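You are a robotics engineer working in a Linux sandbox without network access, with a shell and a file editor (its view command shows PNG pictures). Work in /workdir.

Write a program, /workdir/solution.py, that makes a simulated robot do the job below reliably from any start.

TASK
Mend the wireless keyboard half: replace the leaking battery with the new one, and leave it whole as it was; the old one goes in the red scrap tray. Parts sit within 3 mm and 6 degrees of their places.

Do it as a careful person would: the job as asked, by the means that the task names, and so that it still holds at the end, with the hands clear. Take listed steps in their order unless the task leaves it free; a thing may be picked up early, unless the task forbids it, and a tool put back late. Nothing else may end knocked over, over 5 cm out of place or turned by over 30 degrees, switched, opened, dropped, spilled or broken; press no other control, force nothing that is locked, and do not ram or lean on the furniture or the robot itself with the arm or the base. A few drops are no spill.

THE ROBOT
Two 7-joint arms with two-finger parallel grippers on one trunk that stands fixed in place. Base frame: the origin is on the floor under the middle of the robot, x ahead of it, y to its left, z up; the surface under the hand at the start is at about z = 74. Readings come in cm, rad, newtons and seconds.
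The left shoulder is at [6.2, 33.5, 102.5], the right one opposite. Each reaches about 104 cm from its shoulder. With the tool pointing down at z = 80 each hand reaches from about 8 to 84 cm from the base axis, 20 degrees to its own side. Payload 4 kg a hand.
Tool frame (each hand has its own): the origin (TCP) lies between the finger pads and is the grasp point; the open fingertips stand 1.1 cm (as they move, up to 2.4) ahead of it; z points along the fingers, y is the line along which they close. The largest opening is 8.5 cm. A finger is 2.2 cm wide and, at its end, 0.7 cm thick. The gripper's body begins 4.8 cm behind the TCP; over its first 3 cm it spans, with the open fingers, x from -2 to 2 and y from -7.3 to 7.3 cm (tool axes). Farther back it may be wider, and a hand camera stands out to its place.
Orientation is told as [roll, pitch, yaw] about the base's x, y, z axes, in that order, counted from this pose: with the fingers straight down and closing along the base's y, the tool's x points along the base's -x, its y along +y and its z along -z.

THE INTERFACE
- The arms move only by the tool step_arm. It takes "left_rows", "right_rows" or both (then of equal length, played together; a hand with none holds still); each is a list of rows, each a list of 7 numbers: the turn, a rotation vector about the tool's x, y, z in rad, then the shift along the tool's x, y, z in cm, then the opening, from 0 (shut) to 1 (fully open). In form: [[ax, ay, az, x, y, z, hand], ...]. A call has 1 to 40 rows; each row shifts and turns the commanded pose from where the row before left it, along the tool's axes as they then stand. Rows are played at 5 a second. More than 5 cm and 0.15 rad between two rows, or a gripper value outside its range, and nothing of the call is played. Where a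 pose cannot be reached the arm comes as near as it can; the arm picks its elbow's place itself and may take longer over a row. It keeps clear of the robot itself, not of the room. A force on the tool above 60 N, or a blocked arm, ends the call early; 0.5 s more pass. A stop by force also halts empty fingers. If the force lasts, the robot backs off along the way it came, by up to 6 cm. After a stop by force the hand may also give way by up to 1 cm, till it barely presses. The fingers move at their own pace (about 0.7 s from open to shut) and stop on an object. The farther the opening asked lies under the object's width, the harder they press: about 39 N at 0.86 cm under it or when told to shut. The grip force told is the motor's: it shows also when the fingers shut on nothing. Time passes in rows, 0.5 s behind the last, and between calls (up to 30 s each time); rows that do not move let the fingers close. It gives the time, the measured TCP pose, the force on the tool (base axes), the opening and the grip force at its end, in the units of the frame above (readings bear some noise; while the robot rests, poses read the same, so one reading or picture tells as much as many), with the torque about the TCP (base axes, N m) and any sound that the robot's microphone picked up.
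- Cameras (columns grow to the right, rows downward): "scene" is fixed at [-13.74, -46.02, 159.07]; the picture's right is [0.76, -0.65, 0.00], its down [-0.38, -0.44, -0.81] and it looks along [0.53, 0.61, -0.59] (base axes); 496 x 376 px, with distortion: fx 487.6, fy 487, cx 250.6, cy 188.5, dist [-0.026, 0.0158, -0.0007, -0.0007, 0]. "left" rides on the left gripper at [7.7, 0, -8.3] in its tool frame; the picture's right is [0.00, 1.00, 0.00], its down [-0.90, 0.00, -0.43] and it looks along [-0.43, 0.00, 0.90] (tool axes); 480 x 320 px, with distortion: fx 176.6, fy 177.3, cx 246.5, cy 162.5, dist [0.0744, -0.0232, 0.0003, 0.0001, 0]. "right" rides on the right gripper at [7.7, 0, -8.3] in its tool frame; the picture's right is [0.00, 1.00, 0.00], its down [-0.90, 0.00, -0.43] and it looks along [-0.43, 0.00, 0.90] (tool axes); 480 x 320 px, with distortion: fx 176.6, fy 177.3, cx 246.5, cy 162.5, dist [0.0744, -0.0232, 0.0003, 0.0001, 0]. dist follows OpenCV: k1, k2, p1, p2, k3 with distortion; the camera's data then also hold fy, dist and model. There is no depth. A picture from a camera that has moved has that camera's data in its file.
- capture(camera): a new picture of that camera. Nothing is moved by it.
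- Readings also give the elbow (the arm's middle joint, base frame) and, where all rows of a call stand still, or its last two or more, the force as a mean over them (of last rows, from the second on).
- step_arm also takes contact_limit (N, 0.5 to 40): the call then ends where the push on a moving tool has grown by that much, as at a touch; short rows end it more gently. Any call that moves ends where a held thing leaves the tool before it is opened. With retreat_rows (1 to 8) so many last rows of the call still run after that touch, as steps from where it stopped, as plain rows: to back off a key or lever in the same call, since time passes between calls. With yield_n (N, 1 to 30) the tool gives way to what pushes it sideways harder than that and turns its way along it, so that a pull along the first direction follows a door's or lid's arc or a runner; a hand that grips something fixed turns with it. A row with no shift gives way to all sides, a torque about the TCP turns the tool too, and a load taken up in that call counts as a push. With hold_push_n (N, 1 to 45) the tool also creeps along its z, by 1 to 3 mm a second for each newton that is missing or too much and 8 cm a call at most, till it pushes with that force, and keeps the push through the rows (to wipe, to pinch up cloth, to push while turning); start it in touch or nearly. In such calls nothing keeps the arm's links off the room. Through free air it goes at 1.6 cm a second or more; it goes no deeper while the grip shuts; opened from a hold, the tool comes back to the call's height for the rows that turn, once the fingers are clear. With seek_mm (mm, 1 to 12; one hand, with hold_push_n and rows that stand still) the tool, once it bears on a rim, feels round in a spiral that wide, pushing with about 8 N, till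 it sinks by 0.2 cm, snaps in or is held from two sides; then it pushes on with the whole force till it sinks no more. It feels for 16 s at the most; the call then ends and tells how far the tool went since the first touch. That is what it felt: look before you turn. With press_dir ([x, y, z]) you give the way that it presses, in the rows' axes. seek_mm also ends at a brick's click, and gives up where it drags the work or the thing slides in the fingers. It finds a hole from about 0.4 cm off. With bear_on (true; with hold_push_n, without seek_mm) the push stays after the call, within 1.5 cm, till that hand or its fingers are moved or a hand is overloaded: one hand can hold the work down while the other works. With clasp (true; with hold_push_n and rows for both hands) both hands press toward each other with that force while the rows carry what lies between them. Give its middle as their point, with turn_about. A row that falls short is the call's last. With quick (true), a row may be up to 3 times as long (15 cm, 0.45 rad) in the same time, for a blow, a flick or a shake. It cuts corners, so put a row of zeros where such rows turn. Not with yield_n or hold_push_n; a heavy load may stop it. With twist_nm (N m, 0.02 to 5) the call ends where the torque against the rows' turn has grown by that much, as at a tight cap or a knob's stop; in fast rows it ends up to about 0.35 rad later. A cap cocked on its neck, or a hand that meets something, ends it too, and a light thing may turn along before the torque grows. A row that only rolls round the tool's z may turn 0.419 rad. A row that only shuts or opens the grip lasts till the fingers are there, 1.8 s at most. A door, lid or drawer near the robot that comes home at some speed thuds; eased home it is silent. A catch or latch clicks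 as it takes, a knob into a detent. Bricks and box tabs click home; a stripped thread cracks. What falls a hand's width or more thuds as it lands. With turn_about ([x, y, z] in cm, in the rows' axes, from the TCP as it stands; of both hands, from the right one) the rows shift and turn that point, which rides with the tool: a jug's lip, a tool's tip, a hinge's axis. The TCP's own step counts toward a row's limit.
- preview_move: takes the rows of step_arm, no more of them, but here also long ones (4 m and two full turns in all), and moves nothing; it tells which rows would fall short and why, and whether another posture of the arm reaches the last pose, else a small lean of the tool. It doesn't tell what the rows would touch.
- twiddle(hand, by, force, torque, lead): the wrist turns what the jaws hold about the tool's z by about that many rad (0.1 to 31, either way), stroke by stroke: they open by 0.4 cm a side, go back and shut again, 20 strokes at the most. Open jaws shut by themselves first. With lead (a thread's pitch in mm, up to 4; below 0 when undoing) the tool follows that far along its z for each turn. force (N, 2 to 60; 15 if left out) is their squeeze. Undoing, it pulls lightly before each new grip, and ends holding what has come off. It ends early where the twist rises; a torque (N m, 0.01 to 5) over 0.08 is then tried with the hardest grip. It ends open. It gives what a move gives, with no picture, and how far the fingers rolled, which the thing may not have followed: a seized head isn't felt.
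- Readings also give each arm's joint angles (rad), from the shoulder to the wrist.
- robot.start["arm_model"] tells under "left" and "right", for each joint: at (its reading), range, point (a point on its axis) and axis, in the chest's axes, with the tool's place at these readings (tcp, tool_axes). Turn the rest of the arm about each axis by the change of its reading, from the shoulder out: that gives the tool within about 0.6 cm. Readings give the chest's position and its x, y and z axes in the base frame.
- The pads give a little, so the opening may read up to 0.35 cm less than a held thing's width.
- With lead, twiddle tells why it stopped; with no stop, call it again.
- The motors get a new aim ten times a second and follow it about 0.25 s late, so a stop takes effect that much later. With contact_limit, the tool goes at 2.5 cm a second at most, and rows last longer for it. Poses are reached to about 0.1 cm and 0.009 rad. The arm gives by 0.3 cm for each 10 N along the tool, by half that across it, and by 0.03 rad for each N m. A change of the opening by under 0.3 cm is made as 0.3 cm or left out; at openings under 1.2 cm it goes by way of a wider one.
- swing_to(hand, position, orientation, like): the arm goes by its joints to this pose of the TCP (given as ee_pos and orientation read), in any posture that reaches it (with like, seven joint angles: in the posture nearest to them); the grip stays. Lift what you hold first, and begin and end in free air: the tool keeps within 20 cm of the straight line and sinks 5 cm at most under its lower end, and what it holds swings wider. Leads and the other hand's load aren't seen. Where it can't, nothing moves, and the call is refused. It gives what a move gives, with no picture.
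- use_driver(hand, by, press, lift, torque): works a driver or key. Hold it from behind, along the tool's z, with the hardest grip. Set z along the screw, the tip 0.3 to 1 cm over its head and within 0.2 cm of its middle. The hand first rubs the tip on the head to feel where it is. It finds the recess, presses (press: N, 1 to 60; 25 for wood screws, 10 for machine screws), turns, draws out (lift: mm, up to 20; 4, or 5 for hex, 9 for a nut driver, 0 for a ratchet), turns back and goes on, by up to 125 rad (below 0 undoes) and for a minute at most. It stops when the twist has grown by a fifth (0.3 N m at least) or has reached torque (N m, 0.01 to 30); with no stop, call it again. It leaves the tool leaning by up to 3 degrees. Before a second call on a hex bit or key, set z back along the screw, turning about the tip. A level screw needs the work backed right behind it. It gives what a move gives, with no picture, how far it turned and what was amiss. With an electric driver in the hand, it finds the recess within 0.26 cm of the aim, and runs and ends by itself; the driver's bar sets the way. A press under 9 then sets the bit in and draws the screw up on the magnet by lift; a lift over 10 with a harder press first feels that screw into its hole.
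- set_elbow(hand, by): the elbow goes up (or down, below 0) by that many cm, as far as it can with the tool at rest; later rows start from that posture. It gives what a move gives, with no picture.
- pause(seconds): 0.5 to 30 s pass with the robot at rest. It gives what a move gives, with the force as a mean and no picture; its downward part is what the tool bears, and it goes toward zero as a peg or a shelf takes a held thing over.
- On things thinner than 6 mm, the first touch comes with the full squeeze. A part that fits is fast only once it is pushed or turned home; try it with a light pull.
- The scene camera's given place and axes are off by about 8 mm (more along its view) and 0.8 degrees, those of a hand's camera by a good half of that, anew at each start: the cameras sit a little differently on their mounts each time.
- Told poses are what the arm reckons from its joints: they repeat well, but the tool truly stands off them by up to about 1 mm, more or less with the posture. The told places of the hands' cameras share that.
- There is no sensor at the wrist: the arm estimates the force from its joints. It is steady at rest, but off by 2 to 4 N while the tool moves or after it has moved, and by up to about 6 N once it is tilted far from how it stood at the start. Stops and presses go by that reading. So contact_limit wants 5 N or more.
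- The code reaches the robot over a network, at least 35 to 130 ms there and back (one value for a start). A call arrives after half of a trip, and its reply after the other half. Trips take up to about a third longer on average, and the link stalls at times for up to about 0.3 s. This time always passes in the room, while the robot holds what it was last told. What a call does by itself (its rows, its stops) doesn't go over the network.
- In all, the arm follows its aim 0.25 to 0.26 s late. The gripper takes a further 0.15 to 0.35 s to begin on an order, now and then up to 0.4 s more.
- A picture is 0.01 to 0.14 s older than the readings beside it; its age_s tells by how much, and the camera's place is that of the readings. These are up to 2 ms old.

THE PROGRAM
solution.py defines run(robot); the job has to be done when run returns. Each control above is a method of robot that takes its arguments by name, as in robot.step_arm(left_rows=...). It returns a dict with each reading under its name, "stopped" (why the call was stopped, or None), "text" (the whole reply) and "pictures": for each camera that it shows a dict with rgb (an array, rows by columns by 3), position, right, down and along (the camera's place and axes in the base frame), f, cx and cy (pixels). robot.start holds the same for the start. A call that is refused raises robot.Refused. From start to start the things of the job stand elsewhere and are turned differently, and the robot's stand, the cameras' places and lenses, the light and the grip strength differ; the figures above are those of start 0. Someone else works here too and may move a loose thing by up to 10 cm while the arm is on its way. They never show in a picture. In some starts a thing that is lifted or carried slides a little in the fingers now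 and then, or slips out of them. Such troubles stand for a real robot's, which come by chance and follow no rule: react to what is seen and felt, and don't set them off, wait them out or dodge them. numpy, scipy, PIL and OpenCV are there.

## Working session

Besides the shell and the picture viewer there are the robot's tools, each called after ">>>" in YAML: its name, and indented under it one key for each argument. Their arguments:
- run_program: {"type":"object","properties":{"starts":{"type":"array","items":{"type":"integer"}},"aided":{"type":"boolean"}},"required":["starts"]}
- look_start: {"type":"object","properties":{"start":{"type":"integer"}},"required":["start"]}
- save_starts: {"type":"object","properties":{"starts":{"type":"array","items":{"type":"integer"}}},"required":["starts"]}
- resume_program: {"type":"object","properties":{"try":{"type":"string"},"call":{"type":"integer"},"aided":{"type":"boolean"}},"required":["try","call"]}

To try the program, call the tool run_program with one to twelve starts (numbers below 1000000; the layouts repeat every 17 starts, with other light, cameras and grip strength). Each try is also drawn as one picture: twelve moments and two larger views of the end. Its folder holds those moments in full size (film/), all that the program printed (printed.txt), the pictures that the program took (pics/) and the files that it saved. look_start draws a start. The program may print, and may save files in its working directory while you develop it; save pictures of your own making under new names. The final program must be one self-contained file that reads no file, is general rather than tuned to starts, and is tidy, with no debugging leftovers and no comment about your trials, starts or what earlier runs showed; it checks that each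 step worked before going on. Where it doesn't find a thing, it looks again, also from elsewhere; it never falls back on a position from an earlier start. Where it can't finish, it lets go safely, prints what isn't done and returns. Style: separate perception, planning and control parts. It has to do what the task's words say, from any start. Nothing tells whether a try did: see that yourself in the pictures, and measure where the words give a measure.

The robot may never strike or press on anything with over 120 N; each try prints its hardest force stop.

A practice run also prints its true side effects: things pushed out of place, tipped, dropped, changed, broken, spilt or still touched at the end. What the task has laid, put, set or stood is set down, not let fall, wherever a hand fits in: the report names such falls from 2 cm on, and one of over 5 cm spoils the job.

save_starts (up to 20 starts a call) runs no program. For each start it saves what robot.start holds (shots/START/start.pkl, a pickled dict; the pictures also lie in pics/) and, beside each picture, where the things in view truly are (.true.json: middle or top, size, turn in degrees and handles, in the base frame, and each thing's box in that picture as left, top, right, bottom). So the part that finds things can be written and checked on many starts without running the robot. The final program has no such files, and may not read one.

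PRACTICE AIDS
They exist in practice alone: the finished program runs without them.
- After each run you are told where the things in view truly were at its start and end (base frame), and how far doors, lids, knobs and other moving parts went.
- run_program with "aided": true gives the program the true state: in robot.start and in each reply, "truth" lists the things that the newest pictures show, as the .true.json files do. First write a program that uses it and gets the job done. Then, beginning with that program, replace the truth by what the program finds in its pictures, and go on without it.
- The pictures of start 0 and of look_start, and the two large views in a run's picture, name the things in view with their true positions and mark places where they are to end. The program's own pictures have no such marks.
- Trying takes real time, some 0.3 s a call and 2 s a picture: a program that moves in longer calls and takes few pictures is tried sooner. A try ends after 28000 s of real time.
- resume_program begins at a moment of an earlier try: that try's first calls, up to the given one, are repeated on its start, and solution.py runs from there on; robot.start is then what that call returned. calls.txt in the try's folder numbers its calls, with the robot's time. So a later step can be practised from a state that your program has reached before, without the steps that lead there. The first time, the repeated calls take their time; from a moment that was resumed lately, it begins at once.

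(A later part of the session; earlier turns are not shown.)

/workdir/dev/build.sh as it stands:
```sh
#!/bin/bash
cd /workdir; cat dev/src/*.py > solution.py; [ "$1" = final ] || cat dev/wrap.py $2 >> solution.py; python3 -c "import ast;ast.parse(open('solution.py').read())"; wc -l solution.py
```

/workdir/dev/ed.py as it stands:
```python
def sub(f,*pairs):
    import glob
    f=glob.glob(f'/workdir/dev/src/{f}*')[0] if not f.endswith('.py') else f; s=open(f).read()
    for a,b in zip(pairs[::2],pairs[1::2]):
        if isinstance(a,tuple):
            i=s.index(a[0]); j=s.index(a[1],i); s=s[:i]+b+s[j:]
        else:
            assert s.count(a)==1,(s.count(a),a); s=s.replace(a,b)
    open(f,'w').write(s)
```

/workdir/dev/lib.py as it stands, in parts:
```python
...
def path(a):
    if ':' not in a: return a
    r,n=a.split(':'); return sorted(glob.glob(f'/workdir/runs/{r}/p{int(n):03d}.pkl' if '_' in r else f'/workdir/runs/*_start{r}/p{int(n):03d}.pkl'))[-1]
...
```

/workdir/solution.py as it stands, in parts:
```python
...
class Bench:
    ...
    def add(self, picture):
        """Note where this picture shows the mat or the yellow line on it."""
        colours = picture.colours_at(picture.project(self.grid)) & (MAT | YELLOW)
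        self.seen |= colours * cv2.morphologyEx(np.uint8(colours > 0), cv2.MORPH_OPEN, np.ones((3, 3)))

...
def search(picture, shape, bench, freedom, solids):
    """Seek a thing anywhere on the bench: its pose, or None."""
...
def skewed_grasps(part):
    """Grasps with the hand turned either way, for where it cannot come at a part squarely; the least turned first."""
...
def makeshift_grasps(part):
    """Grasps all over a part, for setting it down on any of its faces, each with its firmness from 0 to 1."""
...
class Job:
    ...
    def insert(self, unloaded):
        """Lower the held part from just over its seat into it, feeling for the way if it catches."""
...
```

```bash
cd /workdir/dev; python3 - <<'E'
from ed import sub
sub('60', "except (Setback, Unfinished, robot.Refused) as reason:", "except (Setback, Unfinished, robot.Refused, ValueError) as reason:")
E
cd ..; dev/build.sh final; python3 - <<'E'
import ast,re,collections,time
src=open('/workdir/solution.py').read()
t=ast.parse(src)
names=set()
for n in ast.walk(t):
    if isinstance(n,(ast.FunctionDef,ast.ClassDef)): names.add(n.name)
    if isinstance(n,ast.Name) and isinstance(n.ctx,ast.Store): names.add(n.id)
    if isinstance(n,ast.Attribute) and isinstance(n.ctx,ast.Store): names.add(n.attr)
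    if isinstance(n,ast.alias): names.add((n.asname or n.name).split('.')[0])
c=collections.Counter(re.findall(r'\w+',src))
print('unused',[n for n in names if c[n]<2])
print([l for l in src.splitlines() if re.search(r'truth|open\(|pickle|print\(|start \d|trial|TODO|debug',l)])
import sys; sys.path.insert(0,'/workdir')
import solution as S
for p in S.PARTS:
    t0=time.time(); print(p.name,len(S.skewed_grasps(p)),len(S.makeshift_grasps(p)),round(time.time()-t0,1))
E
rm -rf __pycache__; awk 'length>120' solution.py
```

```text
1903 solution.py
unused ['run']
['        def in_the_open(tool):', '            stops = [start] + aside * [in_the_open(start)] + hub + aside * [in_the_open(goal)] + [goal]', '        print("The battery is replaced and the keyboard is whole.")', '        print(f"Stopped: {reason}. Not done: {\'; \'.join(step[0] for step in remaining)}.")']
guard 520 9524 15.9
controller board 976 3538 2.3
leaking battery 1024 6240 2.9
new battery 1024 6240 2.9
```

```bash
cd /workdir; cp -r dev/src dev/bak/src_050; cp solution.py dev/bak/solution_050.py; md5sum solution.py
```

```text
1f4f1d8e34661e72c7422c419ec8f3d2  solution.py
```

>>> run_program:
  starts: [4000,4001,4002,4003,4004,4005,4006,4007,4008,4009,4010,4011]

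```text
start 4000: the program ran to its end; ended at 299 s after 218 calls; force stops 0; side effects: none; picture: runs/050_start4000/film.png
truly, at the start (base frame, cm): wireless keyboard half middle [73.5, -9.4, 75.5], turned -143.0 degrees; new battery middle [88.2, -10.7, 74.5], turned 175.0 degrees; controller guard middle [69.0, -12.7, 77.1], turned -143.0 degrees; red scrap tray top [74.7, -26.9, 74.4], turned 40.0 degrees; four-key switch plate middle [56.0, -44.7, 75.7], turned -136.0 degrees; board rest middle [52.7, -41.4, 74.7], turned -135.0 degrees; macro pad board middle [49.3, -38.1, 76.4], turned -134.0 degrees; macro pad leaflet middle [55.3, -70.1, 87.3], turned -135.0 degrees; macro pad base middle [40.6, -58.3, 75.7], turned -135.0 degrees; red scrap tray middle [74.7, -26.9, 75.2], turned 40.0 degrees
truly, at the end (base frame, cm): wireless keyboard half middle [73.4, -9.5, 75.5], turned -143.0 degrees; new battery middle [68.9, -12.8, 76.2], turned -143.0 degrees; controller guard middle [68.9, -12.9, 77.1], turned -143.0 degrees; leaking battery middle [74.7, -27.0, 74.9], turned -139.0 degrees; red scrap tray top [74.7, -26.9, 74.4], turned 40.0 degrees; red scrap tray middle [74.7, -26.9, 75.2], turned 40.0 degrees; battery leaflet middle [95.9, -28.7, 87.3], turned -135.0 degrees; macro pad board middle [49.3, -38.1, 76.4], turned -134.0 degrees; board rest middle [52.7, -41.4, 74.7], turned -135.0 degrees; four-key switch plate middle [56.0, -44.7, 75.7], turned -136.0 degrees
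The battery is replaced and the keyboard is whole.

start 4001: the program ran to its end; ended at 335 s after 220 calls; force stops 0; side effects: none; picture: runs/050_start4001/film.png
truly, at the start (base frame, cm): wireless keyboard half middle [57.8, 22.8, 75.5], turned -67.0 degrees; new battery middle [61.7, 40.9, 74.5], turned 75.0 degrees; controller guard middle [60.0, 17.6, 77.1], turned -67.0 degrees; red scrap tray top [60.0, 5.0, 74.4], turned -90.0 degrees; macro pad board middle [51.8, -17.0, 76.4], turned -89.0 degrees; battery leaflet middle [78.1, 22.8, 87.3], turned -90.0 degrees; board rest middle [56.5, -17.0, 74.7], turned -90.0 degrees; red scrap tray middle [60.0, 5.0, 75.2], turned -90.0 degrees; four-key switch plate middle [61.2, -17.0, 75.7], turned -91.0 degrees
truly, at the end (base frame, cm): wireless keyboard half middle [57.8, 22.8, 75.5], turned -67.0 degrees; controller guard middle [60.0, 17.7, 77.1], turned -67.0 degrees; leaking battery middle [59.8, 5.0, 74.9], turned -90.0 degrees; red scrap tray top [60.0, 5.0, 74.4], turned -90.0 degrees; battery leaflet middle [78.1, 22.8, 87.3], turned -90.0 degrees; red scrap tray middle [60.0, 5.0, 75.2], turned -90.0 degrees; macro pad base middle [60.0, -37.5, 75.7], turned -90.0 degrees; four-key switch plate middle [61.2, -17.0, 75.7], turned -91.0 degrees; board rest middle [56.5, -17.0, 74.7], turned -90.0 degrees; macro pad board middle [51.8, -17.0, 76.4], turned -89.0 degrees; macro pad leaflet middle [78.7, -35.5, 87.3], turned -90.0 degrees
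The battery is replaced and the keyboard is whole.

start 4002: the program ran to its end; ended at 334 s after 235 calls; force stops 0; side effects: none; picture: runs/050_start4002/film.png
truly, at the start (base frame, cm): wireless keyboard half middle [37.6, 24.4, 75.5], turned -91.0 degrees; new battery middle [48.5, 31.8, 74.5], turned 107.0 degrees; controller guard middle [37.6, 18.8, 77.1], turned -91.0 degrees; red scrap tray top [45.0, 5.0, 74.4], turned -90.0 degrees; red scrap tray middle [45.0, 5.0, 75.2], turned -90.0 degrees; macro pad board middle [36.8, -17.0, 76.4], turned -89.0 degrees; board rest middle [41.5, -17.0, 74.7], turned -90.0 degrees; four-key switch plate middle [46.2, -17.0, 75.7], turned -91.0 degrees; battery leaflet middle [63.7, 22.5, 87.3], turned -90.0 degrees
truly, at the end (base frame, cm): wireless keyboard half middle [37.6, 24.4, 75.5], turned -91.0 degrees; controller guard middle [37.6, 18.8, 77.1], turned -91.0 degrees; leaking battery middle [44.9, 4.8, 74.9], turned -90.0 degrees; red scrap tray top [45.0, 5.0, 74.4], turned -90.0 degrees; macro pad leaflet middle [63.7, -35.5, 87.3], turned -90.0 degrees; red scrap tray middle [45.0, 5.0, 75.2], turned -90.0 degrees; battery leaflet middle [63.7, 22.5, 87.3], turned -90.0 degrees; macro pad base middle [45.0, -37.5, 75.7], turned -90.0 degrees; four-key switch plate middle [46.2, -17.0, 75.7], turned -91.0 degrees; board rest middle [41.5, -17.0, 74.7], turned -90.0 degrees; macro pad board middle [36.8, -17.0, 76.4], turned -89.0 degrees
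The battery is replaced and the keyboard is whole.

start 4003: the program ran to its end; ended at 350 s after 226 calls; force stops 0; side effects: none; picture: runs/050_start4003/film.png
truly, at the start (base frame, cm): wireless keyboard half middle [55.0, 23.9, 75.5], turned -80.0 degrees; new battery middle [45.5, 41.6, 74.5], turned 88.0 degrees; controller guard middle [56.0, 18.4, 77.1], turned -80.0 degrees; red scrap tray top [60.0, 5.0, 74.4], turned -90.0 degrees; macro pad board middle [51.8, -17.0, 76.4], turned -89.0 degrees; red scrap tray middle [60.0, 5.0, 75.2], turned -90.0 degrees; board rest middle [56.5, -17.0, 74.7], turned -90.0 degrees; four-key switch plate middle [61.2, -17.0, 75.7], turned -91.0 degrees
truly, at the end (base frame, cm): wireless keyboard half middle [55.0, 23.9, 75.5], turned -79.0 degrees; controller guard middle [56.0, 18.4, 77.1], turned -79.0 degrees; leaking battery middle [59.8, 5.2, 74.9], turned -90.0 degrees; red scrap tray top [60.0, 5.0, 74.4], turned -90.0 degrees; red scrap tray middle [60.0, 5.0, 75.2], turned -90.0 degrees; battery leaflet middle [78.0, 23.6, 87.3], turned -92.0 degrees; macro pad base middle [60.0, -37.5, 75.7], turned -90.0 degrees; macro pad leaflet middle [78.7, -35.5, 87.3], turned -90.0 degrees; macro pad board middle [51.8, -17.0, 76.4], turned -89.0 degrees; four-key switch plate middle [61.2, -17.0, 75.7], turned -91.0 degrees; board rest middle [56.5, -17.0, 74.7], turned -90.0 degrees
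The battery is replaced and the keyboard is whole.

start 4004: the program ran to its end; ended at 306 s after 202 calls; force stops 0; side effects: none; picture: runs/050_start4004/film.png
truly, at the start (base frame, cm): wireless keyboard half middle [44.7, 26.9, 75.5], turned -93.0 degrees; new battery middle [48.2, 44.5, 74.5], turned 92.0 degrees; controller guard middle [44.4, 21.3, 77.1], turned -93.0 degrees; red scrap tray top [50.0, 10.0, 74.4], turned -90.0 degrees; red scrap tray middle [50.0, 10.0, 75.2], turned -90.0 degrees; macro pad board middle [41.8, -12.0, 76.4], turned -89.0 degrees; board rest middle [46.5, -12.0, 74.7], turned -90.0 degrees; four-key switch plate middle [51.2, -12.0, 75.7], turned -91.0 degrees; battery leaflet middle [66.3, 28.4, 87.3], turned -89.0 degrees
truly, at the end (base frame, cm): wireless keyboard half middle [44.7, 26.9, 75.5], turned -93.0 degrees; controller guard middle [44.5, 21.3, 77.1], turned -93.0 degrees; leaking battery middle [49.9, 10.1, 74.9], turned -91.0 degrees; red scrap tray top [50.0, 10.0, 74.4], turned -90.0 degrees; red scrap tray middle [50.0, 10.0, 75.2], turned -90.0 degrees; macro pad leaflet middle [68.7, -30.5, 87.3], turned -90.0 degrees; battery leaflet middle [66.3, 28.4, 87.3], turned -89.0 degrees; macro pad base middle [50.0, -32.5, 75.7], turned -90.0 degrees; four-key switch plate middle [51.2, -12.0, 75.7], turned -91.0 degrees; board rest middle [46.5, -12.0, 74.7], turned -90.0 degrees; macro pad board middle [41.8, -12.0, 76.4], turned -89.0 degrees
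The battery is replaced and the keyboard is whole.

start 4005: the program ran to its end; ended at 256 s after 175 calls; force stops 0; side effects: none; picture: runs/050_start4005/film.png
truly, at the start (base frame, cm): wireless keyboard half middle [48.9, 29.0, 75.5], turned -83.0 degrees; new battery middle [61.4, 24.2, 74.5], turned 145.0 degrees; controller guard middle [49.5, 23.5, 77.1], turned -83.0 degrees; red scrap tray top [60.0, 10.0, 74.4], turned -90.0 degrees; macro pad board middle [51.8, -12.0, 76.4], turned -89.0 degrees; red scrap tray middle [60.0, 10.0, 75.2], turned -90.0 degrees; board rest middle [56.5, -12.0, 74.7], turned -90.0 degrees; four-key switch plate middle [61.2, -12.0, 75.7], turned -91.0 degrees
truly, at the end (base frame, cm): wireless keyboard half middle [48.9, 29.0, 75.5], turned -83.0 degrees; controller guard middle [49.5, 23.5, 77.1], turned -83.0 degrees; leaking battery middle [59.9, 10.1, 74.9], turned -91.0 degrees; red scrap tray top [60.0, 10.0, 74.4], turned -90.0 degrees; red scrap tray middle [60.0, 10.0, 75.2], turned -90.0 degrees; battery leaflet middle [77.0, 22.9, 87.3], turned -93.0 degrees; macro pad base middle [60.0, -32.5, 75.7], turned -90.0 degrees; macro pad leaflet middle [78.7, -30.5, 87.3], turned -90.0 degrees; macro pad board middle [51.8, -12.0, 76.4], turned -89.0 degrees; four-key switch plate middle [61.2, -12.0, 75.7], turned -91.0 degrees; board rest middle [56.5, -12.0, 74.7], turned -90.0 degrees
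The battery is replaced and the keyboard is whole.

start 4006: the program ran to its end; ended at 293 s after 209 calls; force stops 0; side effects: none; picture: runs/050_start4006/film.png
truly, at the start (base frame, cm): wireless keyboard half middle [54.1, 21.6, 75.5], turned -100.0 degrees; new battery middle [49.5, 36.1, 74.5], turned 46.0 degrees; controller guard middle [53.1, 16.1, 77.1], turned -100.0 degrees; red scrap tray top [55.0, 5.0, 74.4], turned -90.0 degrees; macro pad board middle [46.8, -17.0, 76.4], turned -89.0 degrees; red scrap tray middle [55.0, 5.0, 75.2], turned -90.0 degrees; board rest middle [51.5, -17.0, 74.7], turned -90.0 degrees; four-key switch plate middle [56.2, -17.0, 75.7], turned -91.0 degrees
truly, at the end (base frame, cm): wireless keyboard half middle [54.1, 21.6, 75.5], turned -100.0 degrees; controller guard middle [53.1, 16.1, 77.1], turned -100.0 degrees; leaking battery middle [54.9, 5.1, 74.9], turned -90.0 degrees; red scrap tray top [55.0, 5.0, 74.4], turned -90.0 degrees; red scrap tray middle [55.0, 5.0, 75.2], turned -90.0 degrees; battery leaflet middle [72.1, 21.9, 87.3], turned -90.0 degrees; macro pad base middle [55.0, -37.5, 75.7], turned -90.0 degrees; macro pad leaflet middle [73.7, -35.5, 87.3], turned -90.0 degrees; four-key switch plate middle [56.2, -17.0, 75.7], turned -91.0 degrees; board rest middle [51.5, -17.0, 74.7], turned -90.0 degrees; macro pad board middle [46.8, -17.0, 76.4], turned -89.0 degrees
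The battery is replaced and the keyboard is whole.

start 4007: the program ran to its end; ended at 297 s after 205 calls; force stops 0; side effects: none; picture: runs/050_start4007/film.png
truly, at the start (base frame, cm): wireless keyboard half middle [65.4, 33.7, 75.5], turned -100.0 degrees; new battery middle [64.0, 48.5, 74.5], turned -141.0 degrees; controller guard middle [64.4, 28.2, 77.1], turned -100.0 degrees; red scrap tray top [65.0, 15.0, 74.4], turned -90.0 degrees; macro pad board middle [56.8, -7.0, 76.4], turned -89.0 degrees; board rest middle [61.5, -7.0, 74.7], turned -90.0 degrees; four-key switch plate middle [66.2, -7.0, 75.7], turned -91.0 degrees; red scrap tray middle [65.0, 15.0, 75.2], turned -90.0 degrees
truly, at the end (base frame, cm): wireless keyboard half middle [65.4, 33.7, 75.5], turned -100.0 degrees; controller guard middle [64.5, 28.2, 77.1], turned -100.0 degrees; leaking battery middle [64.5, 15.1, 74.9], turned -90.0 degrees; red scrap tray top [65.0, 15.0, 74.4], turned -90.0 degrees; red scrap tray middle [65.0, 15.0, 75.2], turned -90.0 degrees; battery leaflet middle [83.8, 33.1, 87.3], turned -90.0 degrees; macro pad base middle [65.0, -27.5, 75.7], turned -90.0 degrees; macro pad leaflet middle [83.7, -25.5, 87.3], turned -90.0 degrees; four-key switch plate middle [66.2, -7.0, 75.7], turned -91.0 degrees; board rest middle [61.5, -7.0, 74.7], turned -90.0 degrees; macro pad board middle [56.8, -7.0, 76.4], turned -89.0 degrees
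The battery is replaced and the keyboard is whole.

start 4008: the program ran to its end; ended at 253 s after 188 calls; force stops 0; side effects: none; picture: runs/050_start4008/film.png
truly, at the start (base frame, cm): wireless keyboard half middle [49.8, 33.2, 75.5], turned -126.0 degrees; new battery middle [54.4, 50.4, 74.5], turned 86.0 degrees; controller guard middle [46.5, 28.7, 77.1], turned -126.0 degrees; red scrap tray top [55.0, 15.0, 74.4], turned -90.0 degrees; macro pad board middle [46.8, -7.0, 76.4], turned -89.0 degrees; board rest middle [51.5, -7.0, 74.7], turned -90.0 degrees; four-key switch plate middle [56.2, -7.0, 75.7], turned -91.0 degrees; red scrap tray middle [55.0, 15.0, 75.2], turned -90.0 degrees
truly, at the end (base frame, cm): wireless keyboard half middle [49.8, 33.2, 75.5], turned -126.0 degrees; controller guard middle [46.5, 28.7, 77.1], turned -126.0 degrees; leaking battery middle [55.0, 15.1, 74.9], turned -178.0 degrees; red scrap tray top [55.0, 15.0, 74.4], turned -90.0 degrees; red scrap tray middle [55.0, 15.0, 75.2], turned -90.0 degrees; battery leaflet middle [72.2, 32.6, 87.3], turned -89.0 degrees; macro pad leaflet middle [73.7, -25.5, 87.3], turned -90.0 degrees; macro pad base middle [55.0, -27.5, 75.7], turned -90.0 degrees; macro pad board middle [46.8, -7.0, 76.4], turned -89.0 degrees; board rest middle [51.5, -7.0, 74.7], turned -90.0 degrees; four-key switch plate middle [56.2, -7.0, 75.7], turned -91.0 degrees
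The battery is replaced and the keyboard is whole.

start 4009: the program ran to its end; ended at 261 s after 184 calls; force stops 0; side effects: none; picture: runs/050_start4009/film.png
truly, at the start (base frame, cm): wireless keyboard half middle [47.6, 23.2, 75.5], turned -96.0 degrees; new battery middle [58.1, 28.4, 74.5], turned 82.0 degrees; controller guard middle [47.1, 17.6, 77.1], turned -96.0 degrees; red scrap tray top [55.0, 5.0, 74.4], turned -90.0 degrees; macro pad board middle [46.8, -17.0, 76.4], turned -89.0 degrees; board rest middle [51.5, -17.0, 74.7], turned -90.0 degrees; four-key switch plate middle [56.2, -17.0, 75.7], turned -91.0 degrees; red scrap tray middle [55.0, 5.0, 75.2], turned -90.0 degrees; battery leaflet middle [73.4, 22.0, 87.3], turned -90.0 degrees; macro pad base middle [55.0, -37.5, 75.7], turned -90.0 degrees; macro pad leaflet middle [73.7, -35.5, 87.3], turned -90.0 degrees
truly, at the end (base frame, cm): wireless keyboard half middle [47.6, 23.2, 75.5], turned -96.0 degrees; controller guard middle [47.1, 17.6, 77.1], turned -96.0 degrees; leaking battery middle [54.9, 5.2, 74.9], turned -91.0 degrees; red scrap tray top [55.0, 5.0, 74.4], turned -90.0 degrees; red scrap tray middle [55.0, 5.0, 75.2], turned -90.0 degrees; macro pad base middle [55.0, -37.5, 75.7], turned -90.0 degrees; battery leaflet middle [73.4, 22.0, 87.3], turned -90.0 degrees; macro pad leaflet middle [73.7, -35.5, 87.3], turned -90.0 degrees; macro pad board middle [46.8, -17.0, 76.4], turned -89.0 degrees; board rest middle [51.5, -17.0, 74.7], turned -90.0 degrees; four-key switch plate middle [56.2, -17.0, 75.7], turned -91.0 degrees
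The battery is replaced and the keyboard is whole.

start 4010: the program ran to its end; ended at 306 s after 210 calls; force stops 0; side effects: none; picture: runs/050_start4010/film.png
truly, at the start (base frame, cm): wireless keyboard half middle [53.3, 26.1, 75.5], turned -65.0 degrees; new battery middle [48.6, 43.9, 74.5], turned 35.0 degrees; controller guard middle [55.7, 21.1, 77.1], turned -65.0 degrees; red scrap tray top [55.0, 5.0, 74.4], turned -90.0 degrees; red scrap tray middle [55.0, 5.0, 75.2], turned -90.0 degrees; macro pad board middle [46.8, -17.0, 76.4], turned -89.0 degrees; board rest middle [51.5, -17.0, 74.7], turned -90.0 degrees; four-key switch plate middle [56.2, -17.0, 75.7], turned -91.0 degrees
truly, at the end (base frame, cm): wireless keyboard half middle [53.3, 26.1, 75.5], turned -65.0 degrees; controller guard middle [55.7, 21.1, 77.1], turned -65.0 degrees; leaking battery middle [54.8, 5.0, 74.9], turned -90.0 degrees; red scrap tray top [55.0, 5.0, 74.4], turned -90.0 degrees; battery leaflet middle [73.7, 22.5, 87.3], turned -90.0 degrees; red scrap tray middle [55.0, 5.0, 75.2], turned -90.0 degrees; macro pad leaflet middle [73.7, -35.5, 87.3], turned -90.0 degrees; macro pad base middle [55.0, -37.5, 75.7], turned -90.0 degrees; four-key switch plate middle [56.2, -17.0, 75.7], turned -91.0 degrees; macro pad board middle [46.8, -17.0, 76.4], turned -89.0 degrees; board rest middle [51.5, -17.0, 74.7], turned -90.0 degrees
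The battery is replaced and the keyboard is whole.

start 4011: the program ran to its end; ended at 275 s after 198 calls; force stops 0; side effects: none; picture: runs/050_start4011/film.png
truly, at the start (base frame, cm): wireless keyboard half middle [50.9, 22.1, 75.5], turned -118.0 degrees; new battery middle [53.8, 37.2, 74.5], turned -44.0 degrees; controller guard middle [48.3, 17.2, 77.1], turned -118.0 degrees; red scrap tray top [55.0, 5.0, 74.4], turned -90.0 degrees; macro pad board middle [46.8, -17.0, 76.4], turned -89.0 degrees; red scrap tray middle [55.0, 5.0, 75.2], turned -90.0 degrees; board rest middle [51.5, -17.0, 74.7], turned -90.0 degrees; four-key switch plate middle [56.2, -17.0, 75.7], turned -91.0 degrees; battery leaflet middle [71.8, 17.6, 87.3], turned -89.0 degrees
truly, at the end (base frame, cm): wireless keyboard half middle [50.9, 22.1, 75.5], turned -118.0 degrees; controller guard middle [48.3, 17.2, 77.1], turned -118.0 degrees; leaking battery middle [55.1, 5.1, 74.9], turned 180.0 degrees; red scrap tray top [55.0, 5.0, 74.4], turned -90.0 degrees; red scrap tray middle [55.0, 5.0, 75.2], turned -90.0 degrees; battery leaflet middle [71.8, 17.6, 87.3], turned -89.0 degrees; macro pad base middle [55.0, -37.5, 75.7], turned -90.0 degrees; macro pad leaflet middle [73.7, -35.5, 87.3], turned -90.0 degrees; macro pad board middle [46.8, -17.0, 76.4], turned -89.0 degrees; four-key switch plate middle [56.2, -17.0, 75.7], turned -91.0 degrees; board rest middle [51.5, -17.0, 74.7], turned -90.0 degrees
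The battery is replaced and the keyboard is whole.
```

```bash
cd /workdir; python3 dev/audit.py 050 "{7:(37.6,24.4,-91)}"; cp dev/m.png dev/audit_050.png
```

```text
4000 48 pics; visits to the bay [3, 3, 3, 4, 4, 4] search views [(26, 92.7)]
4001 48 pics; visits to the bay [3, 3, 3, 4, 4, 4] search views [(26, 93.0)]
4002 47 pics; visits to the bay [3, 3, 3, 7, 4, 7] search views []
4003 46 pics; visits to the bay [3, 3, 3, 4, 4, 4] search views []
4004 44 pics; visits to the bay [3, 3, 3, 7, 4, 4] search views []
4005 41 pics; visits to the bay [3, 3, 3, 4, 4, 4] search views []
4006 44 pics; visits to the bay [3, 3, 3, 4, 4, 7] search views []
4007 44 pics; visits to the bay [3, 3, 3, 7, 4, 4] search views []
4008 41 pics; visits to the bay [3, 3, 3, 4, 4, 4] search views []
4009 41 pics; visits to the bay [3, 3, 3, 4, 4, 4] search views []
4010 48 pics; visits to the bay [3, 3, 3, 4, 4, 4] search views [(26, 93.0)]
4011 43 pics; visits to the bay [3, 3, 3, 4, 4, 4] search views [(28, 93.1)]
```

View /workdir/dev/m.png

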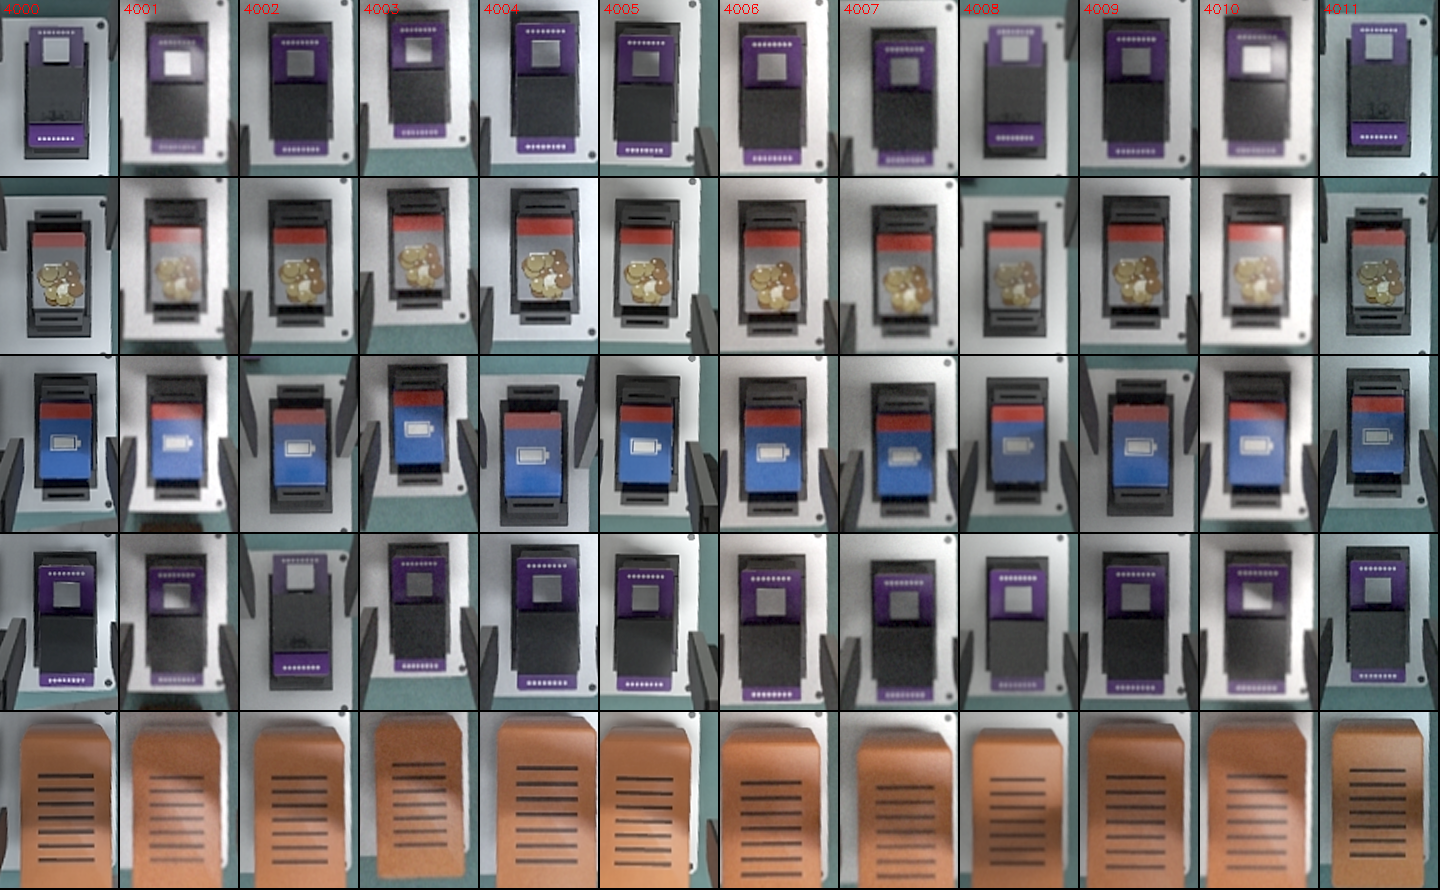

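>>> run_program:
  starts: [4012,4013,4014,4015,4016,4017,4018,4019,4020,4021,4022,4023]

```text
start 4012: the program ran to its end; ended at 298 s after 211 calls; force stops 0; side effects: none; picture: runs/051_start4012/film.png
truly, at the start (base frame, cm): wireless keyboard half middle [54.0, 21.4, 75.5], turned -78.0 degrees; new battery middle [57.4, 43.4, 74.5], turned -102.0 degrees; controller guard middle [55.1, 15.9, 77.1], turned -78.0 degrees; red scrap tray top [55.0, 5.0, 74.4], turned -90.0 degrees; red scrap tray middle [55.0, 5.0, 75.2], turned -90.0 degrees; macro pad board middle [46.8, -17.0, 76.4], turned -89.0 degrees; board rest middle [51.5, -17.0, 74.7], turned -90.0 degrees; four-key switch plate middle [56.2, -17.0, 75.7], turned -91.0 degrees
truly, at the end (base frame, cm): wireless keyboard half middle [54.0, 21.4, 75.5], turned -78.0 degrees; controller guard middle [55.1, 15.9, 77.1], turned -78.0 degrees; leaking battery middle [54.9, 5.1, 74.9], turned -90.0 degrees; red scrap tray top [55.0, 5.0, 74.4], turned -90.0 degrees; red scrap tray middle [55.0, 5.0, 75.2], turned -90.0 degrees; battery leaflet middle [73.7, 22.5, 87.3], turned -90.0 degrees; macro pad base middle [55.0, -37.5, 75.7], turned -90.0 degrees; macro pad leaflet middle [73.7, -35.5, 87.3], turned -90.0 degrees; four-key switch plate middle [56.2, -17.0, 75.7], turned -91.0 degrees; macro pad board middle [46.8, -17.0, 76.4], turned -89.0 degrees; board rest middle [51.5, -17.0, 74.7], turned -90.0 degrees
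The battery is replaced and the keyboard is whole.

start 4013: the program ran to its end; ended at 360 s after 236 calls; force stops 0; side effects: none; picture: runs/051_start4013/film.png
truly, at the start (base frame, cm): wireless keyboard half middle [49.8, 24.7, 75.5], turned -42.0 degrees; new battery middle [43.7, 43.0, 74.5], turned -31.0 degrees; controller guard middle [54.0, 21.0, 77.1], turned -42.0 degrees; red scrap tray top [55.0, 5.0, 74.4], turned -90.0 degrees; red scrap tray middle [55.0, 5.0, 75.2], turned -90.0 degrees; macro pad board middle [46.8, -17.0, 76.4], turned -89.0 degrees; board rest middle [51.5, -17.0, 74.7], turned -90.0 degrees; four-key switch plate middle [56.2, -17.0, 75.7], turned -91.0 degrees
truly, at the end (base frame, cm): wireless keyboard half middle [49.8, 24.7, 75.5], turned -42.0 degrees; controller guard middle [54.0, 21.0, 77.1], turned -42.0 degrees; leaking battery middle [54.4, 5.1, 74.9], turned -91.0 degrees; red scrap tray top [55.0, 5.0, 74.4], turned -90.0 degrees; battery leaflet middle [73.0, 21.0, 87.3], turned -91.0 degrees; red scrap tray middle [55.0, 5.0, 75.2], turned -90.0 degrees; macro pad leaflet middle [73.7, -35.5, 87.3], turned -90.0 degrees; macro pad base middle [55.0, -37.5, 75.7], turned -90.0 degrees; four-key switch plate middle [56.2, -17.0, 75.7], turned -91.0 degrees; macro pad board middle [46.8, -17.0, 76.4], turned -89.0 degrees; board rest middle [51.5, -17.0, 74.7], turned -90.0 degrees
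The battery is replaced and the keyboard is whole.

start 4014: the program ran to its end; ended at 368 s after 251 calls; force stops 0; side effects: none; picture: runs/051_start4014/film.png
truly, at the start (base frame, cm): wireless keyboard half middle [52.7, 21.1, 75.5], turned -97.0 degrees; new battery middle [55.0, 40.9, 74.5], turned 10.0 degrees; controller guard middle [52.0, 15.5, 77.1], turned -97.0 degrees; red scrap tray top [60.0, 5.0, 74.4], turned -90.0 degrees; macro pad board middle [51.8, -17.0, 76.4], turned -89.0 degrees; red scrap tray middle [60.0, 5.0, 75.2], turned -90.0 degrees; board rest middle [56.5, -17.0, 74.7], turned -90.0 degrees; battery leaflet middle [78.4, 26.0, 87.3], turned -89.0 degrees; four-key switch plate middle [61.2, -17.0, 75.7], turned -91.0 degrees
truly, at the end (base frame, cm): wireless keyboard half middle [52.5, 21.1, 75.5], turned -98.0 degrees; controller guard middle [51.8, 15.5, 77.1], turned -98.0 degrees; leaking battery middle [59.8, 5.2, 74.9], turned -90.0 degrees; red scrap tray top [60.0, 5.0, 74.4], turned -90.0 degrees; red scrap tray middle [60.0, 5.0, 75.2], turned -90.0 degrees; battery leaflet middle [78.4, 26.0, 87.3], turned -89.0 degrees; macro pad base middle [60.0, -37.5, 75.7], turned -90.0 degrees; macro pad leaflet middle [78.7, -35.5, 87.3], turned -90.0 degrees; macro pad board middle [51.8, -17.0, 76.4], turned -89.0 degrees; board rest middle [56.5, -17.0, 74.7], turned -90.0 degrees; four-key switch plate middle [61.2, -17.0, 75.7], turned -91.0 degrees
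The battery is replaced and the keyboard is whole.

start 4015: the program ran to its end; ended at 299 s after 224 calls; force stops 0; side effects: none; picture: runs/051_start4015/film.png
truly, at the start (base frame, cm): wireless keyboard half middle [49.3, 27.0, 75.5], turned -60.0 degrees; new battery middle [55.4, 45.9, 74.5], turned 100.0 degrees; controller guard middle [52.1, 22.1, 77.1], turned -60.0 degrees; red scrap tray top [55.0, 10.0, 74.4], turned -90.0 degrees; macro pad board middle [46.8, -12.0, 76.4], turned -89.0 degrees; red scrap tray middle [55.0, 10.0, 75.2], turned -90.0 degrees; board rest middle [51.5, -12.0, 74.7], turned -90.0 degrees; four-key switch plate middle [56.2, -12.0, 75.7], turned -91.0 degrees; battery leaflet middle [71.1, 30.7, 87.3], turned -91.0 degrees
truly, at the end (base frame, cm): wireless keyboard half middle [49.3, 27.0, 75.5], turned -60.0 degrees; controller guard middle [52.1, 22.1, 77.1], turned -60.0 degrees; leaking battery middle [55.0, 10.3, 74.9], turned -90.0 degrees; red scrap tray top [55.0, 10.0, 74.4], turned -90.0 degrees; red scrap tray middle [55.0, 10.0, 75.2], turned -90.0 degrees; battery leaflet middle [71.1, 30.7, 87.3], turned -91.0 degrees; macro pad base middle [55.0, -32.5, 75.7], turned -90.0 degrees; macro pad leaflet middle [73.7, -30.5, 87.3], turned -90.0 degrees; four-key switch plate middle [56.2, -12.0, 75.7], turned -91.0 degrees; macro pad board middle [46.8, -12.0, 76.4], turned -89.0 degrees; board rest middle [51.5, -12.0, 74.7], turned -90.0 degrees
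The battery is replaced and the keyboard is whole.

start 4016: the program ran to its end; ended at 232 s after 169 calls; force stops 0; side effects: none; picture: runs/051_start4016/film.png
truly, at the start (base frame, cm): wireless keyboard half middle [36.4, 25.1, 75.5], turned -79.0 degrees; new battery middle [47.5, 21.1, 74.5], turned -5.0 degrees; controller guard middle [37.5, 19.6, 77.1], turned -79.0 degrees; red scrap tray top [45.0, 5.0, 74.4], turned -90.0 degrees; red scrap tray middle [45.0, 5.0, 75.2], turned -90.0 degrees; macro pad board middle [36.8, -17.0, 76.4], turned -89.0 degrees; four-key switch plate middle [46.2, -17.0, 75.7], turned -91.0 degrees; board rest middle [41.5, -17.0, 74.7], turned -90.0 degrees; battery leaflet middle [63.6, 20.0, 87.3], turned -90.0 degrees
truly, at the end (base frame, cm): wireless keyboard half middle [36.4, 25.2, 75.5], turned -79.0 degrees; controller guard middle [37.5, 19.7, 77.1], turned -79.0 degrees; leaking battery middle [44.9, 5.2, 74.9], turned -90.0 degrees; red scrap tray top [45.0, 5.0, 74.4], turned -90.0 degrees; red scrap tray middle [45.0, 5.0, 75.2], turned -90.0 degrees; macro pad leaflet middle [63.7, -35.5, 87.3], turned -90.0 degrees; battery leaflet middle [63.6, 20.0, 87.3], turned -90.0 degrees; macro pad base middle [45.0, -37.5, 75.7], turned -90.0 degrees; four-key switch plate middle [46.2, -17.0, 75.7], turned -91.0 degrees; board rest middle [41.5, -17.0, 74.7], turned -90.0 degrees; macro pad board middle [36.8, -17.0, 76.4], turned -89.0 degrees
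The battery is replaced and the keyboard is whole.

start 4017: the program ran to its end; ended at 300 s after 219 calls; force stops 0; side effects: none; picture: runs/051_start4017/film.png
truly, at the start (base frame, cm): wireless keyboard half middle [73.5, -9.4, 75.5], turned -143.0 degrees; new battery middle [88.2, -10.7, 74.5], turned 175.0 degrees; controller guard middle [69.0, -12.7, 77.1], turned -143.0 degrees; red scrap tray top [74.7, -26.9, 74.4], turned 40.0 degrees; macro pad board middle [49.3, -38.1, 76.4], turned -134.0 degrees; board rest middle [52.7, -41.4, 74.7], turned -135.0 degrees; four-key switch plate middle [56.0, -44.7, 75.7], turned -136.0 degrees; red scrap tray middle [74.7, -26.9, 75.2], turned 40.0 degrees
truly, at the end (base frame, cm): wireless keyboard half middle [73.5, -9.3, 75.5], turned -143.0 degrees; controller guard middle [69.1, -12.7, 77.1], turned -143.0 degrees; leaking battery middle [74.8, -27.0, 74.9], turned -141.0 degrees; red scrap tray top [74.7, -26.9, 74.4], turned 40.0 degrees; red scrap tray middle [74.7, -26.9, 75.2], turned 40.0 degrees; battery leaflet middle [95.9, -28.7, 87.3], turned -135.0 degrees; macro pad board middle [49.3, -38.1, 76.4], turned -134.0 degrees; board rest middle [52.7, -41.4, 74.7], turned -135.0 degrees; four-key switch plate middle [56.0, -44.7, 75.7], turned -136.0 degrees
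The battery is replaced and the keyboard is whole.

start 4018: the program ran to its end; ended at 299 s after 223 calls; force stops 0; side effects: none; picture: runs/051_start4018/film.png
truly, at the start (base frame, cm): wireless keyboard half middle [57.8, 22.8, 75.5], turned -67.0 degrees; new battery middle [61.7, 40.9, 74.5], turned 75.0 degrees; controller guard middle [60.0, 17.6, 77.1], turned -67.0 degrees; red scrap tray top [60.0, 5.0, 74.4], turned -90.0 degrees; macro pad board middle [51.8, -17.0, 76.4], turned -89.0 degrees; board rest middle [56.5, -17.0, 74.7], turned -90.0 degrees; red scrap tray middle [60.0, 5.0, 75.2], turned -90.0 degrees; four-key switch plate middle [61.2, -17.0, 75.7], turned -91.0 degrees
truly, at the end (base frame, cm): wireless keyboard half middle [57.8, 22.8, 75.5], turned -67.0 degrees; controller guard middle [60.0, 17.6, 77.1], turned -67.0 degrees; leaking battery middle [59.8, 5.1, 74.9], turned -90.0 degrees; red scrap tray top [60.0, 5.0, 74.4], turned -90.0 degrees; battery leaflet middle [78.1, 22.8, 87.3], turned -90.0 degrees; red scrap tray middle [60.0, 5.0, 75.2], turned -90.0 degrees; macro pad base middle [60.0, -37.5, 75.7], turned -90.0 degrees; macro pad board middle [51.8, -17.0, 76.4], turned -89.0 degrees; macro pad leaflet middle [78.7, -35.5, 87.3], turned -90.0 degrees; four-key switch plate middle [61.2, -17.0, 75.7], turned -91.0 degrees; board rest middle [56.5, -17.0, 74.7], turned -90.0 degrees
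The battery is replaced and the keyboard is whole.

start 4019: the program ran to its end; ended at 243 s after 182 calls; force stops 0; side effects: none; picture: runs/051_start4019/film.png
truly, at the start (base frame, cm): wireless keyboard half middle [37.6, 24.4, 75.5], turned -91.0 degrees; new battery middle [48.5, 31.8, 74.5], turned 107.0 degrees; controller guard middle [37.6, 18.8, 77.1], turned -91.0 degrees; red scrap tray top [45.0, 5.0, 74.4], turned -90.0 degrees; red scrap tray middle [45.0, 5.0, 75.2], turned -90.0 degrees; macro pad board middle [36.8, -17.0, 76.4], turned -89.0 degrees; board rest middle [41.5, -17.0, 74.7], turned -90.0 degrees; four-key switch plate middle [46.2, -17.0, 75.7], turned -91.0 degrees; battery leaflet middle [63.7, 22.5, 87.3], turned -90.0 degrees
truly, at the end (base frame, cm): wireless keyboard half middle [37.6, 24.4, 75.5], turned -90.0 degrees; controller guard middle [37.6, 18.8, 77.1], turned -91.0 degrees; leaking battery middle [44.9, 5.1, 74.9], turned -90.0 degrees; red scrap tray top [45.0, 5.0, 74.4], turned -90.0 degrees; red scrap tray middle [45.0, 5.0, 75.2], turned -90.0 degrees; macro pad leaflet middle [63.7, -35.5, 87.3], turned -90.0 degrees; battery leaflet middle [63.7, 22.5, 87.3], turned -90.0 degrees; macro pad base middle [45.0, -37.5, 75.7], turned -90.0 degrees; four-key switch plate middle [46.2, -17.0, 75.7], turned -91.0 degrees; board rest middle [41.5, -17.0, 74.7], turned -90.0 degrees; macro pad board middle [36.8, -17.0, 76.4], turned -89.0 degrees
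The battery is replaced and the keyboard is whole.

start 4020: the program ran to its end; ended at 341 s after 237 calls; force stops 0; side effects: none; picture: runs/051_start4020/film.png
truly, at the start (base frame, cm): wireless keyboard half middle [55.0, 23.9, 75.5], turned -80.0 degrees; new battery middle [45.5, 41.6, 74.5], turned 88.0 degrees; controller guard middle [56.0, 18.4, 77.1], turned -80.0 degrees; red scrap tray top [60.0, 5.0, 74.4], turned -90.0 degrees; macro pad board middle [51.8, -17.0, 76.4], turned -89.0 degrees; board rest middle [56.5, -17.0, 74.7], turned -90.0 degrees; red scrap tray middle [60.0, 5.0, 75.2], turned -90.0 degrees; four-key switch plate middle [61.2, -17.0, 75.7], turned -91.0 degrees
truly, at the end (base frame, cm): wireless keyboard half middle [55.0, 23.9, 75.5], turned -79.0 degrees; controller guard middle [56.0, 18.4, 77.1], turned -80.0 degrees; leaking battery middle [59.7, 5.1, 74.9], turned -90.0 degrees; red scrap tray top [60.0, 5.0, 74.4], turned -90.0 degrees; red scrap tray middle [60.0, 5.0, 75.2], turned -90.0 degrees; battery leaflet middle [78.0, 23.6, 87.3], turned -92.0 degrees; macro pad base middle [60.0, -37.5, 75.7], turned -90.0 degrees; macro pad board middle [51.8, -17.0, 76.4], turned -89.0 degrees; macro pad leaflet middle [78.7, -35.5, 87.3], turned -90.0 degrees; board rest middle [56.5, -17.0, 74.7], turned -90.0 degrees; four-key switch plate middle [61.2, -17.0, 75.7], turned -91.0 degrees
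The battery is replaced and the keyboard is whole.

start 4021: the program ran to its end; ended at 258 s after 183 calls; force stops 0; side effects: none; picture: runs/051_start4021/film.png
truly, at the start (base frame, cm): wireless keyboard half middle [44.7, 26.9, 75.5], turned -93.0 degrees; new battery middle [48.2, 44.5, 74.5], turned 92.0 degrees; controller guard middle [44.4, 21.3, 77.1], turned -93.0 degrees; red scrap tray top [50.0, 10.0, 74.4], turned -90.0 degrees; macro pad board middle [41.8, -12.0, 76.4], turned -89.0 degrees; board rest middle [46.5, -12.0, 74.7], turned -90.0 degrees; red scrap tray middle [50.0, 10.0, 75.2], turned -90.0 degrees; four-key switch plate middle [51.2, -12.0, 75.7], turned -91.0 degrees; battery leaflet middle [66.3, 28.4, 87.3], turned -89.0 degrees
truly, at the end (base frame, cm): wireless keyboard half middle [44.7, 26.9, 75.5], turned -93.0 degrees; controller guard middle [44.5, 21.3, 77.1], turned -93.0 degrees; leaking battery middle [49.7, 10.1, 74.9], turned -90.0 degrees; red scrap tray top [50.0, 10.0, 74.4], turned -90.0 degrees; red scrap tray middle [50.0, 10.0, 75.2], turned -90.0 degrees; battery leaflet middle [66.3, 28.4, 87.3], turned -89.0 degrees; macro pad leaflet middle [68.7, -30.5, 87.3], turned -90.0 degrees; macro pad base middle [50.0, -32.5, 75.7], turned -90.0 degrees; macro pad board middle [41.8, -12.0, 76.4], turned -89.0 degrees; board rest middle [46.5, -12.0, 74.7], turned -90.0 degrees; four-key switch plate middle [51.2, -12.0, 75.7], turned -91.0 degrees
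The battery is replaced and the keyboard is whole.

start 4022: the program ran to its end; ended at 264 s after 183 calls; force stops 0; side effects: none; picture: runs/051_start4022/film.png
truly, at the start (base frame, cm): wireless keyboard half middle [48.9, 29.0, 75.5], turned -83.0 degrees; new battery middle [61.4, 24.3, 74.5], turned 145.0 degrees; controller guard middle [49.5, 23.5, 77.1], turned -83.0 degrees; red scrap tray top [60.0, 10.0, 74.4], turned -90.0 degrees; macro pad board middle [51.8, -12.0, 76.4], turned -89.0 degrees; board rest middle [56.5, -12.0, 74.7], turned -90.0 degrees; red scrap tray middle [60.0, 10.0, 75.2], turned -90.0 degrees; four-key switch plate middle [61.2, -12.0, 75.7], turned -91.0 degrees
truly, at the end (base frame, cm): wireless keyboard half middle [48.9, 29.0, 75.5], turned -83.0 degrees; controller guard middle [49.5, 23.5, 77.1], turned -83.0 degrees; leaking battery middle [59.7, 10.2, 74.9], turned -91.0 degrees; red scrap tray top [60.0, 10.0, 74.4], turned -90.0 degrees; red scrap tray middle [60.0, 10.0, 75.2], turned -90.0 degrees; battery leaflet middle [77.0, 22.9, 87.3], turned -93.0 degrees; macro pad base middle [60.0, -32.5, 75.7], turned -90.0 degrees; macro pad leaflet middle [78.7, -30.5, 87.3], turned -90.0 degrees; macro pad board middle [51.8, -12.0, 76.4], turned -89.0 degrees; board rest middle [56.5, -12.0, 74.7], turned -90.0 degrees; four-key switch plate middle [61.2, -12.0, 75.7], turned -91.0 degrees
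The battery is replaced and the keyboard is whole.

start 4023: the program ran to its end; ended at 245 s after 185 calls; force stops 0; side effects: none; picture: runs/051_start4023/film.png
truly, at the start (base frame, cm): wireless keyboard half middle [54.1, 21.6, 75.5], turned -100.0 degrees; new battery middle [49.5, 36.1, 74.5], turned 46.0 degrees; controller guard middle [53.1, 16.1, 77.1], turned -100.0 degrees; red scrap tray top [55.0, 5.0, 74.4], turned -90.0 degrees; macro pad board middle [46.8, -17.0, 76.4], turned -89.0 degrees; battery leaflet middle [72.2, 21.9, 87.3], turned -90.0 degrees; board rest middle [51.5, -17.0, 74.7], turned -90.0 degrees; red scrap tray middle [55.0, 5.0, 75.2], turned -90.0 degrees; four-key switch plate middle [56.2, -17.0, 75.7], turned -91.0 degrees
truly, at the end (base frame, cm): wireless keyboard half middle [54.1, 21.6, 75.5], turned -100.0 degrees; controller guard middle [53.1, 16.1, 77.1], turned -100.0 degrees; leaking battery middle [54.9, 5.1, 74.9], turned -90.0 degrees; red scrap tray top [55.0, 5.0, 74.4], turned -90.0 degrees; red scrap tray middle [55.0, 5.0, 75.2], turned -90.0 degrees; battery leaflet middle [72.2, 21.9, 87.3], turned -90.0 degrees; macro pad base middle [55.0, -37.5, 75.7], turned -90.0 degrees; macro pad leaflet middle [73.7, -35.5, 87.3], turned -90.0 degrees; macro pad board middle [46.8, -17.0, 76.4], turned -89.0 degrees; four-key switch plate middle [56.2, -17.0, 75.7], turned -91.0 degrees; board rest middle [51.5, -17.0, 74.7], turned -90.0 degrees
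The battery is replaced and the keyboard is whole.
```

```bash
cd /workdir; md5sum solution.py; python3 dev/audit.py 051 "{7:(37.6,24.4,-91)}"; cat dev/audit.py
```

```text
1f4f1d8e34661e72c7422c419ec8f3d2  solution.py
4012 48 pics; visits to the bay [3, 3, 3, 4, 4, 4] search views [(26, 93.0)]
4013 51 pics; visits to the bay [3, 3, 3, 4, 4, 4] search views [(29, 93.1)]
4014 52 pics; visits to the bay [3, 3, 3, 4, 4, 4] search views []
4015 47 pics; visits to the bay [3, 3, 3, 4, 5, 4] search views []
4016 41 pics; visits to the bay [3, 3, 3, 4, 4, 4] search views []
4017 48 pics; visits to the bay [2, 3, 3, 4, 4, 4] search views [(26, 92.7)]
4018 48 pics; visits to the bay [3, 3, 3, 4, 4, 4] search views [(26, 93.1)]
4019 41 pics; visits to the bay [3, 3, 3, 4, 4, 4] search views []
4020 49 pics; visits to the bay [3, 3, 3, 4, 7, 4] search views []
4021 42 pics; visits to the bay [3, 3, 3, 5, 4, 4] search views []
4022 41 pics; visits to the bay [3, 3, 3, 4, 4, 4] search views []
4023 41 pics; visits to the bay [3, 3, 3, 4, 4, 4] search views []
# offline audit of unlogged tries: TCP path at the pictures, and top views of the bay
import sys,glob,json,cv2,numpy as np
sys.dont_write_bytecode=True
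run=sys.argv[1]
KB={8:(55.0,23.9,-80),9:(44.7,26.9,-93),10:(48.9,29.0,-83),11:(54.1,21.6,-100),12:(65.4,33.7,-100),13:(49.8,33.2,-126),14:(47.6,23.2,-96),15:(53.3,26.2,-65),16:(50.9,22.1,-118),0:(54.0,21.4,-78),1:(49.8,24.7,-42),2:(52.7,21.1,-97),3:(49.3,27.0,-60),4:(36.4,25.1,-79),5:(73.5,-9.4,-143),6:(57.8,22.8,-67)}
KB.update(eval(sys.argv[2]) if len(sys.argv)>2 else {})
cols=[]
for d in sorted(glob.glob(f'runs/{run}_*')):
    s=int(d.split('start')[1]); kx,ky,a=KB[s%17]; a=np.radians(a); ex=np.array([np.cos(a),np.sin(a),0]); ey=np.array([-np.sin(a),np.cos(a),0])
    seat=np.array([kx,ky,77.0])+5.6*ex
    seq=[]
    for f in sorted(glob.glob(d+'/pics/*.json'))[3:]:
        j=json.load(open(f)); r,dn,al,p=(np.array(j[k]) for k in('right','down','along','position'))
        tx=-0.9*dn-0.43*al; tz=-0.43*dn+0.9*al; tcp=p-7.7*tx+8.3*tz
        seq.append((f,j,tcp,np.linalg.norm((tcp+2*tz-seat)[:2])<1.6 and tcp[2]<84))
    visits=[]
    for i,e in enumerate(seq):
        if e[3]:
            if i and seq[i-1][3]: visits[-1].append(i)
            else: visits.append([i])
    high=[i for i,e in enumerate(seq) if i>=visits[0][0] and e[2][2]>84.1]
    print(s,len(seq),'pics; visits to the bay',[len(v) for v in visits],'search views',[(i,round(float(seq[i][2][2]),1)) for i in high])
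    def top(i):
        f,j,_,_=seq[i]; u,v=np.meshgrid(np.linspace(-3.2,3.2,118),np.linspace(4.8,-4.8,176)); P=seat+u[...,None]*ex+v[...,None]*ey
        L=(P-j['position'])@np.array([j['right'],j['down'],j['along']]).T
        px=cv2.projectPoints(L.reshape(-1,3),np.zeros(3),np.zeros(3),np.array([[j['f'],0,j['cx']],[0,j['fy'],j['cy']],[0,0,1.]]),np.array(j['dist'],float))[0].reshape(*u.shape,2)
        return cv2.copyMakeBorder(cv2.remap(cv2.imread(f[:-4]+'png'),px.astype(np.float32),None,cv2.INTER_CUBIC),0,2,0,2,0)
    c=np.vstack([top(visits[1][0]),top(visits[2][0]),top(visits[-3][-1]),top(visits[-2][-1]),top(visits[-1][-1])])
    c=np.uint8(255*(c/255)**0.75); cv2.putText(c,str(s),(3,13),0,0.45,(0,0,255),1); cols.append(c)
cv2.imwrite('dev/m.png',np.hstack(cols))
```

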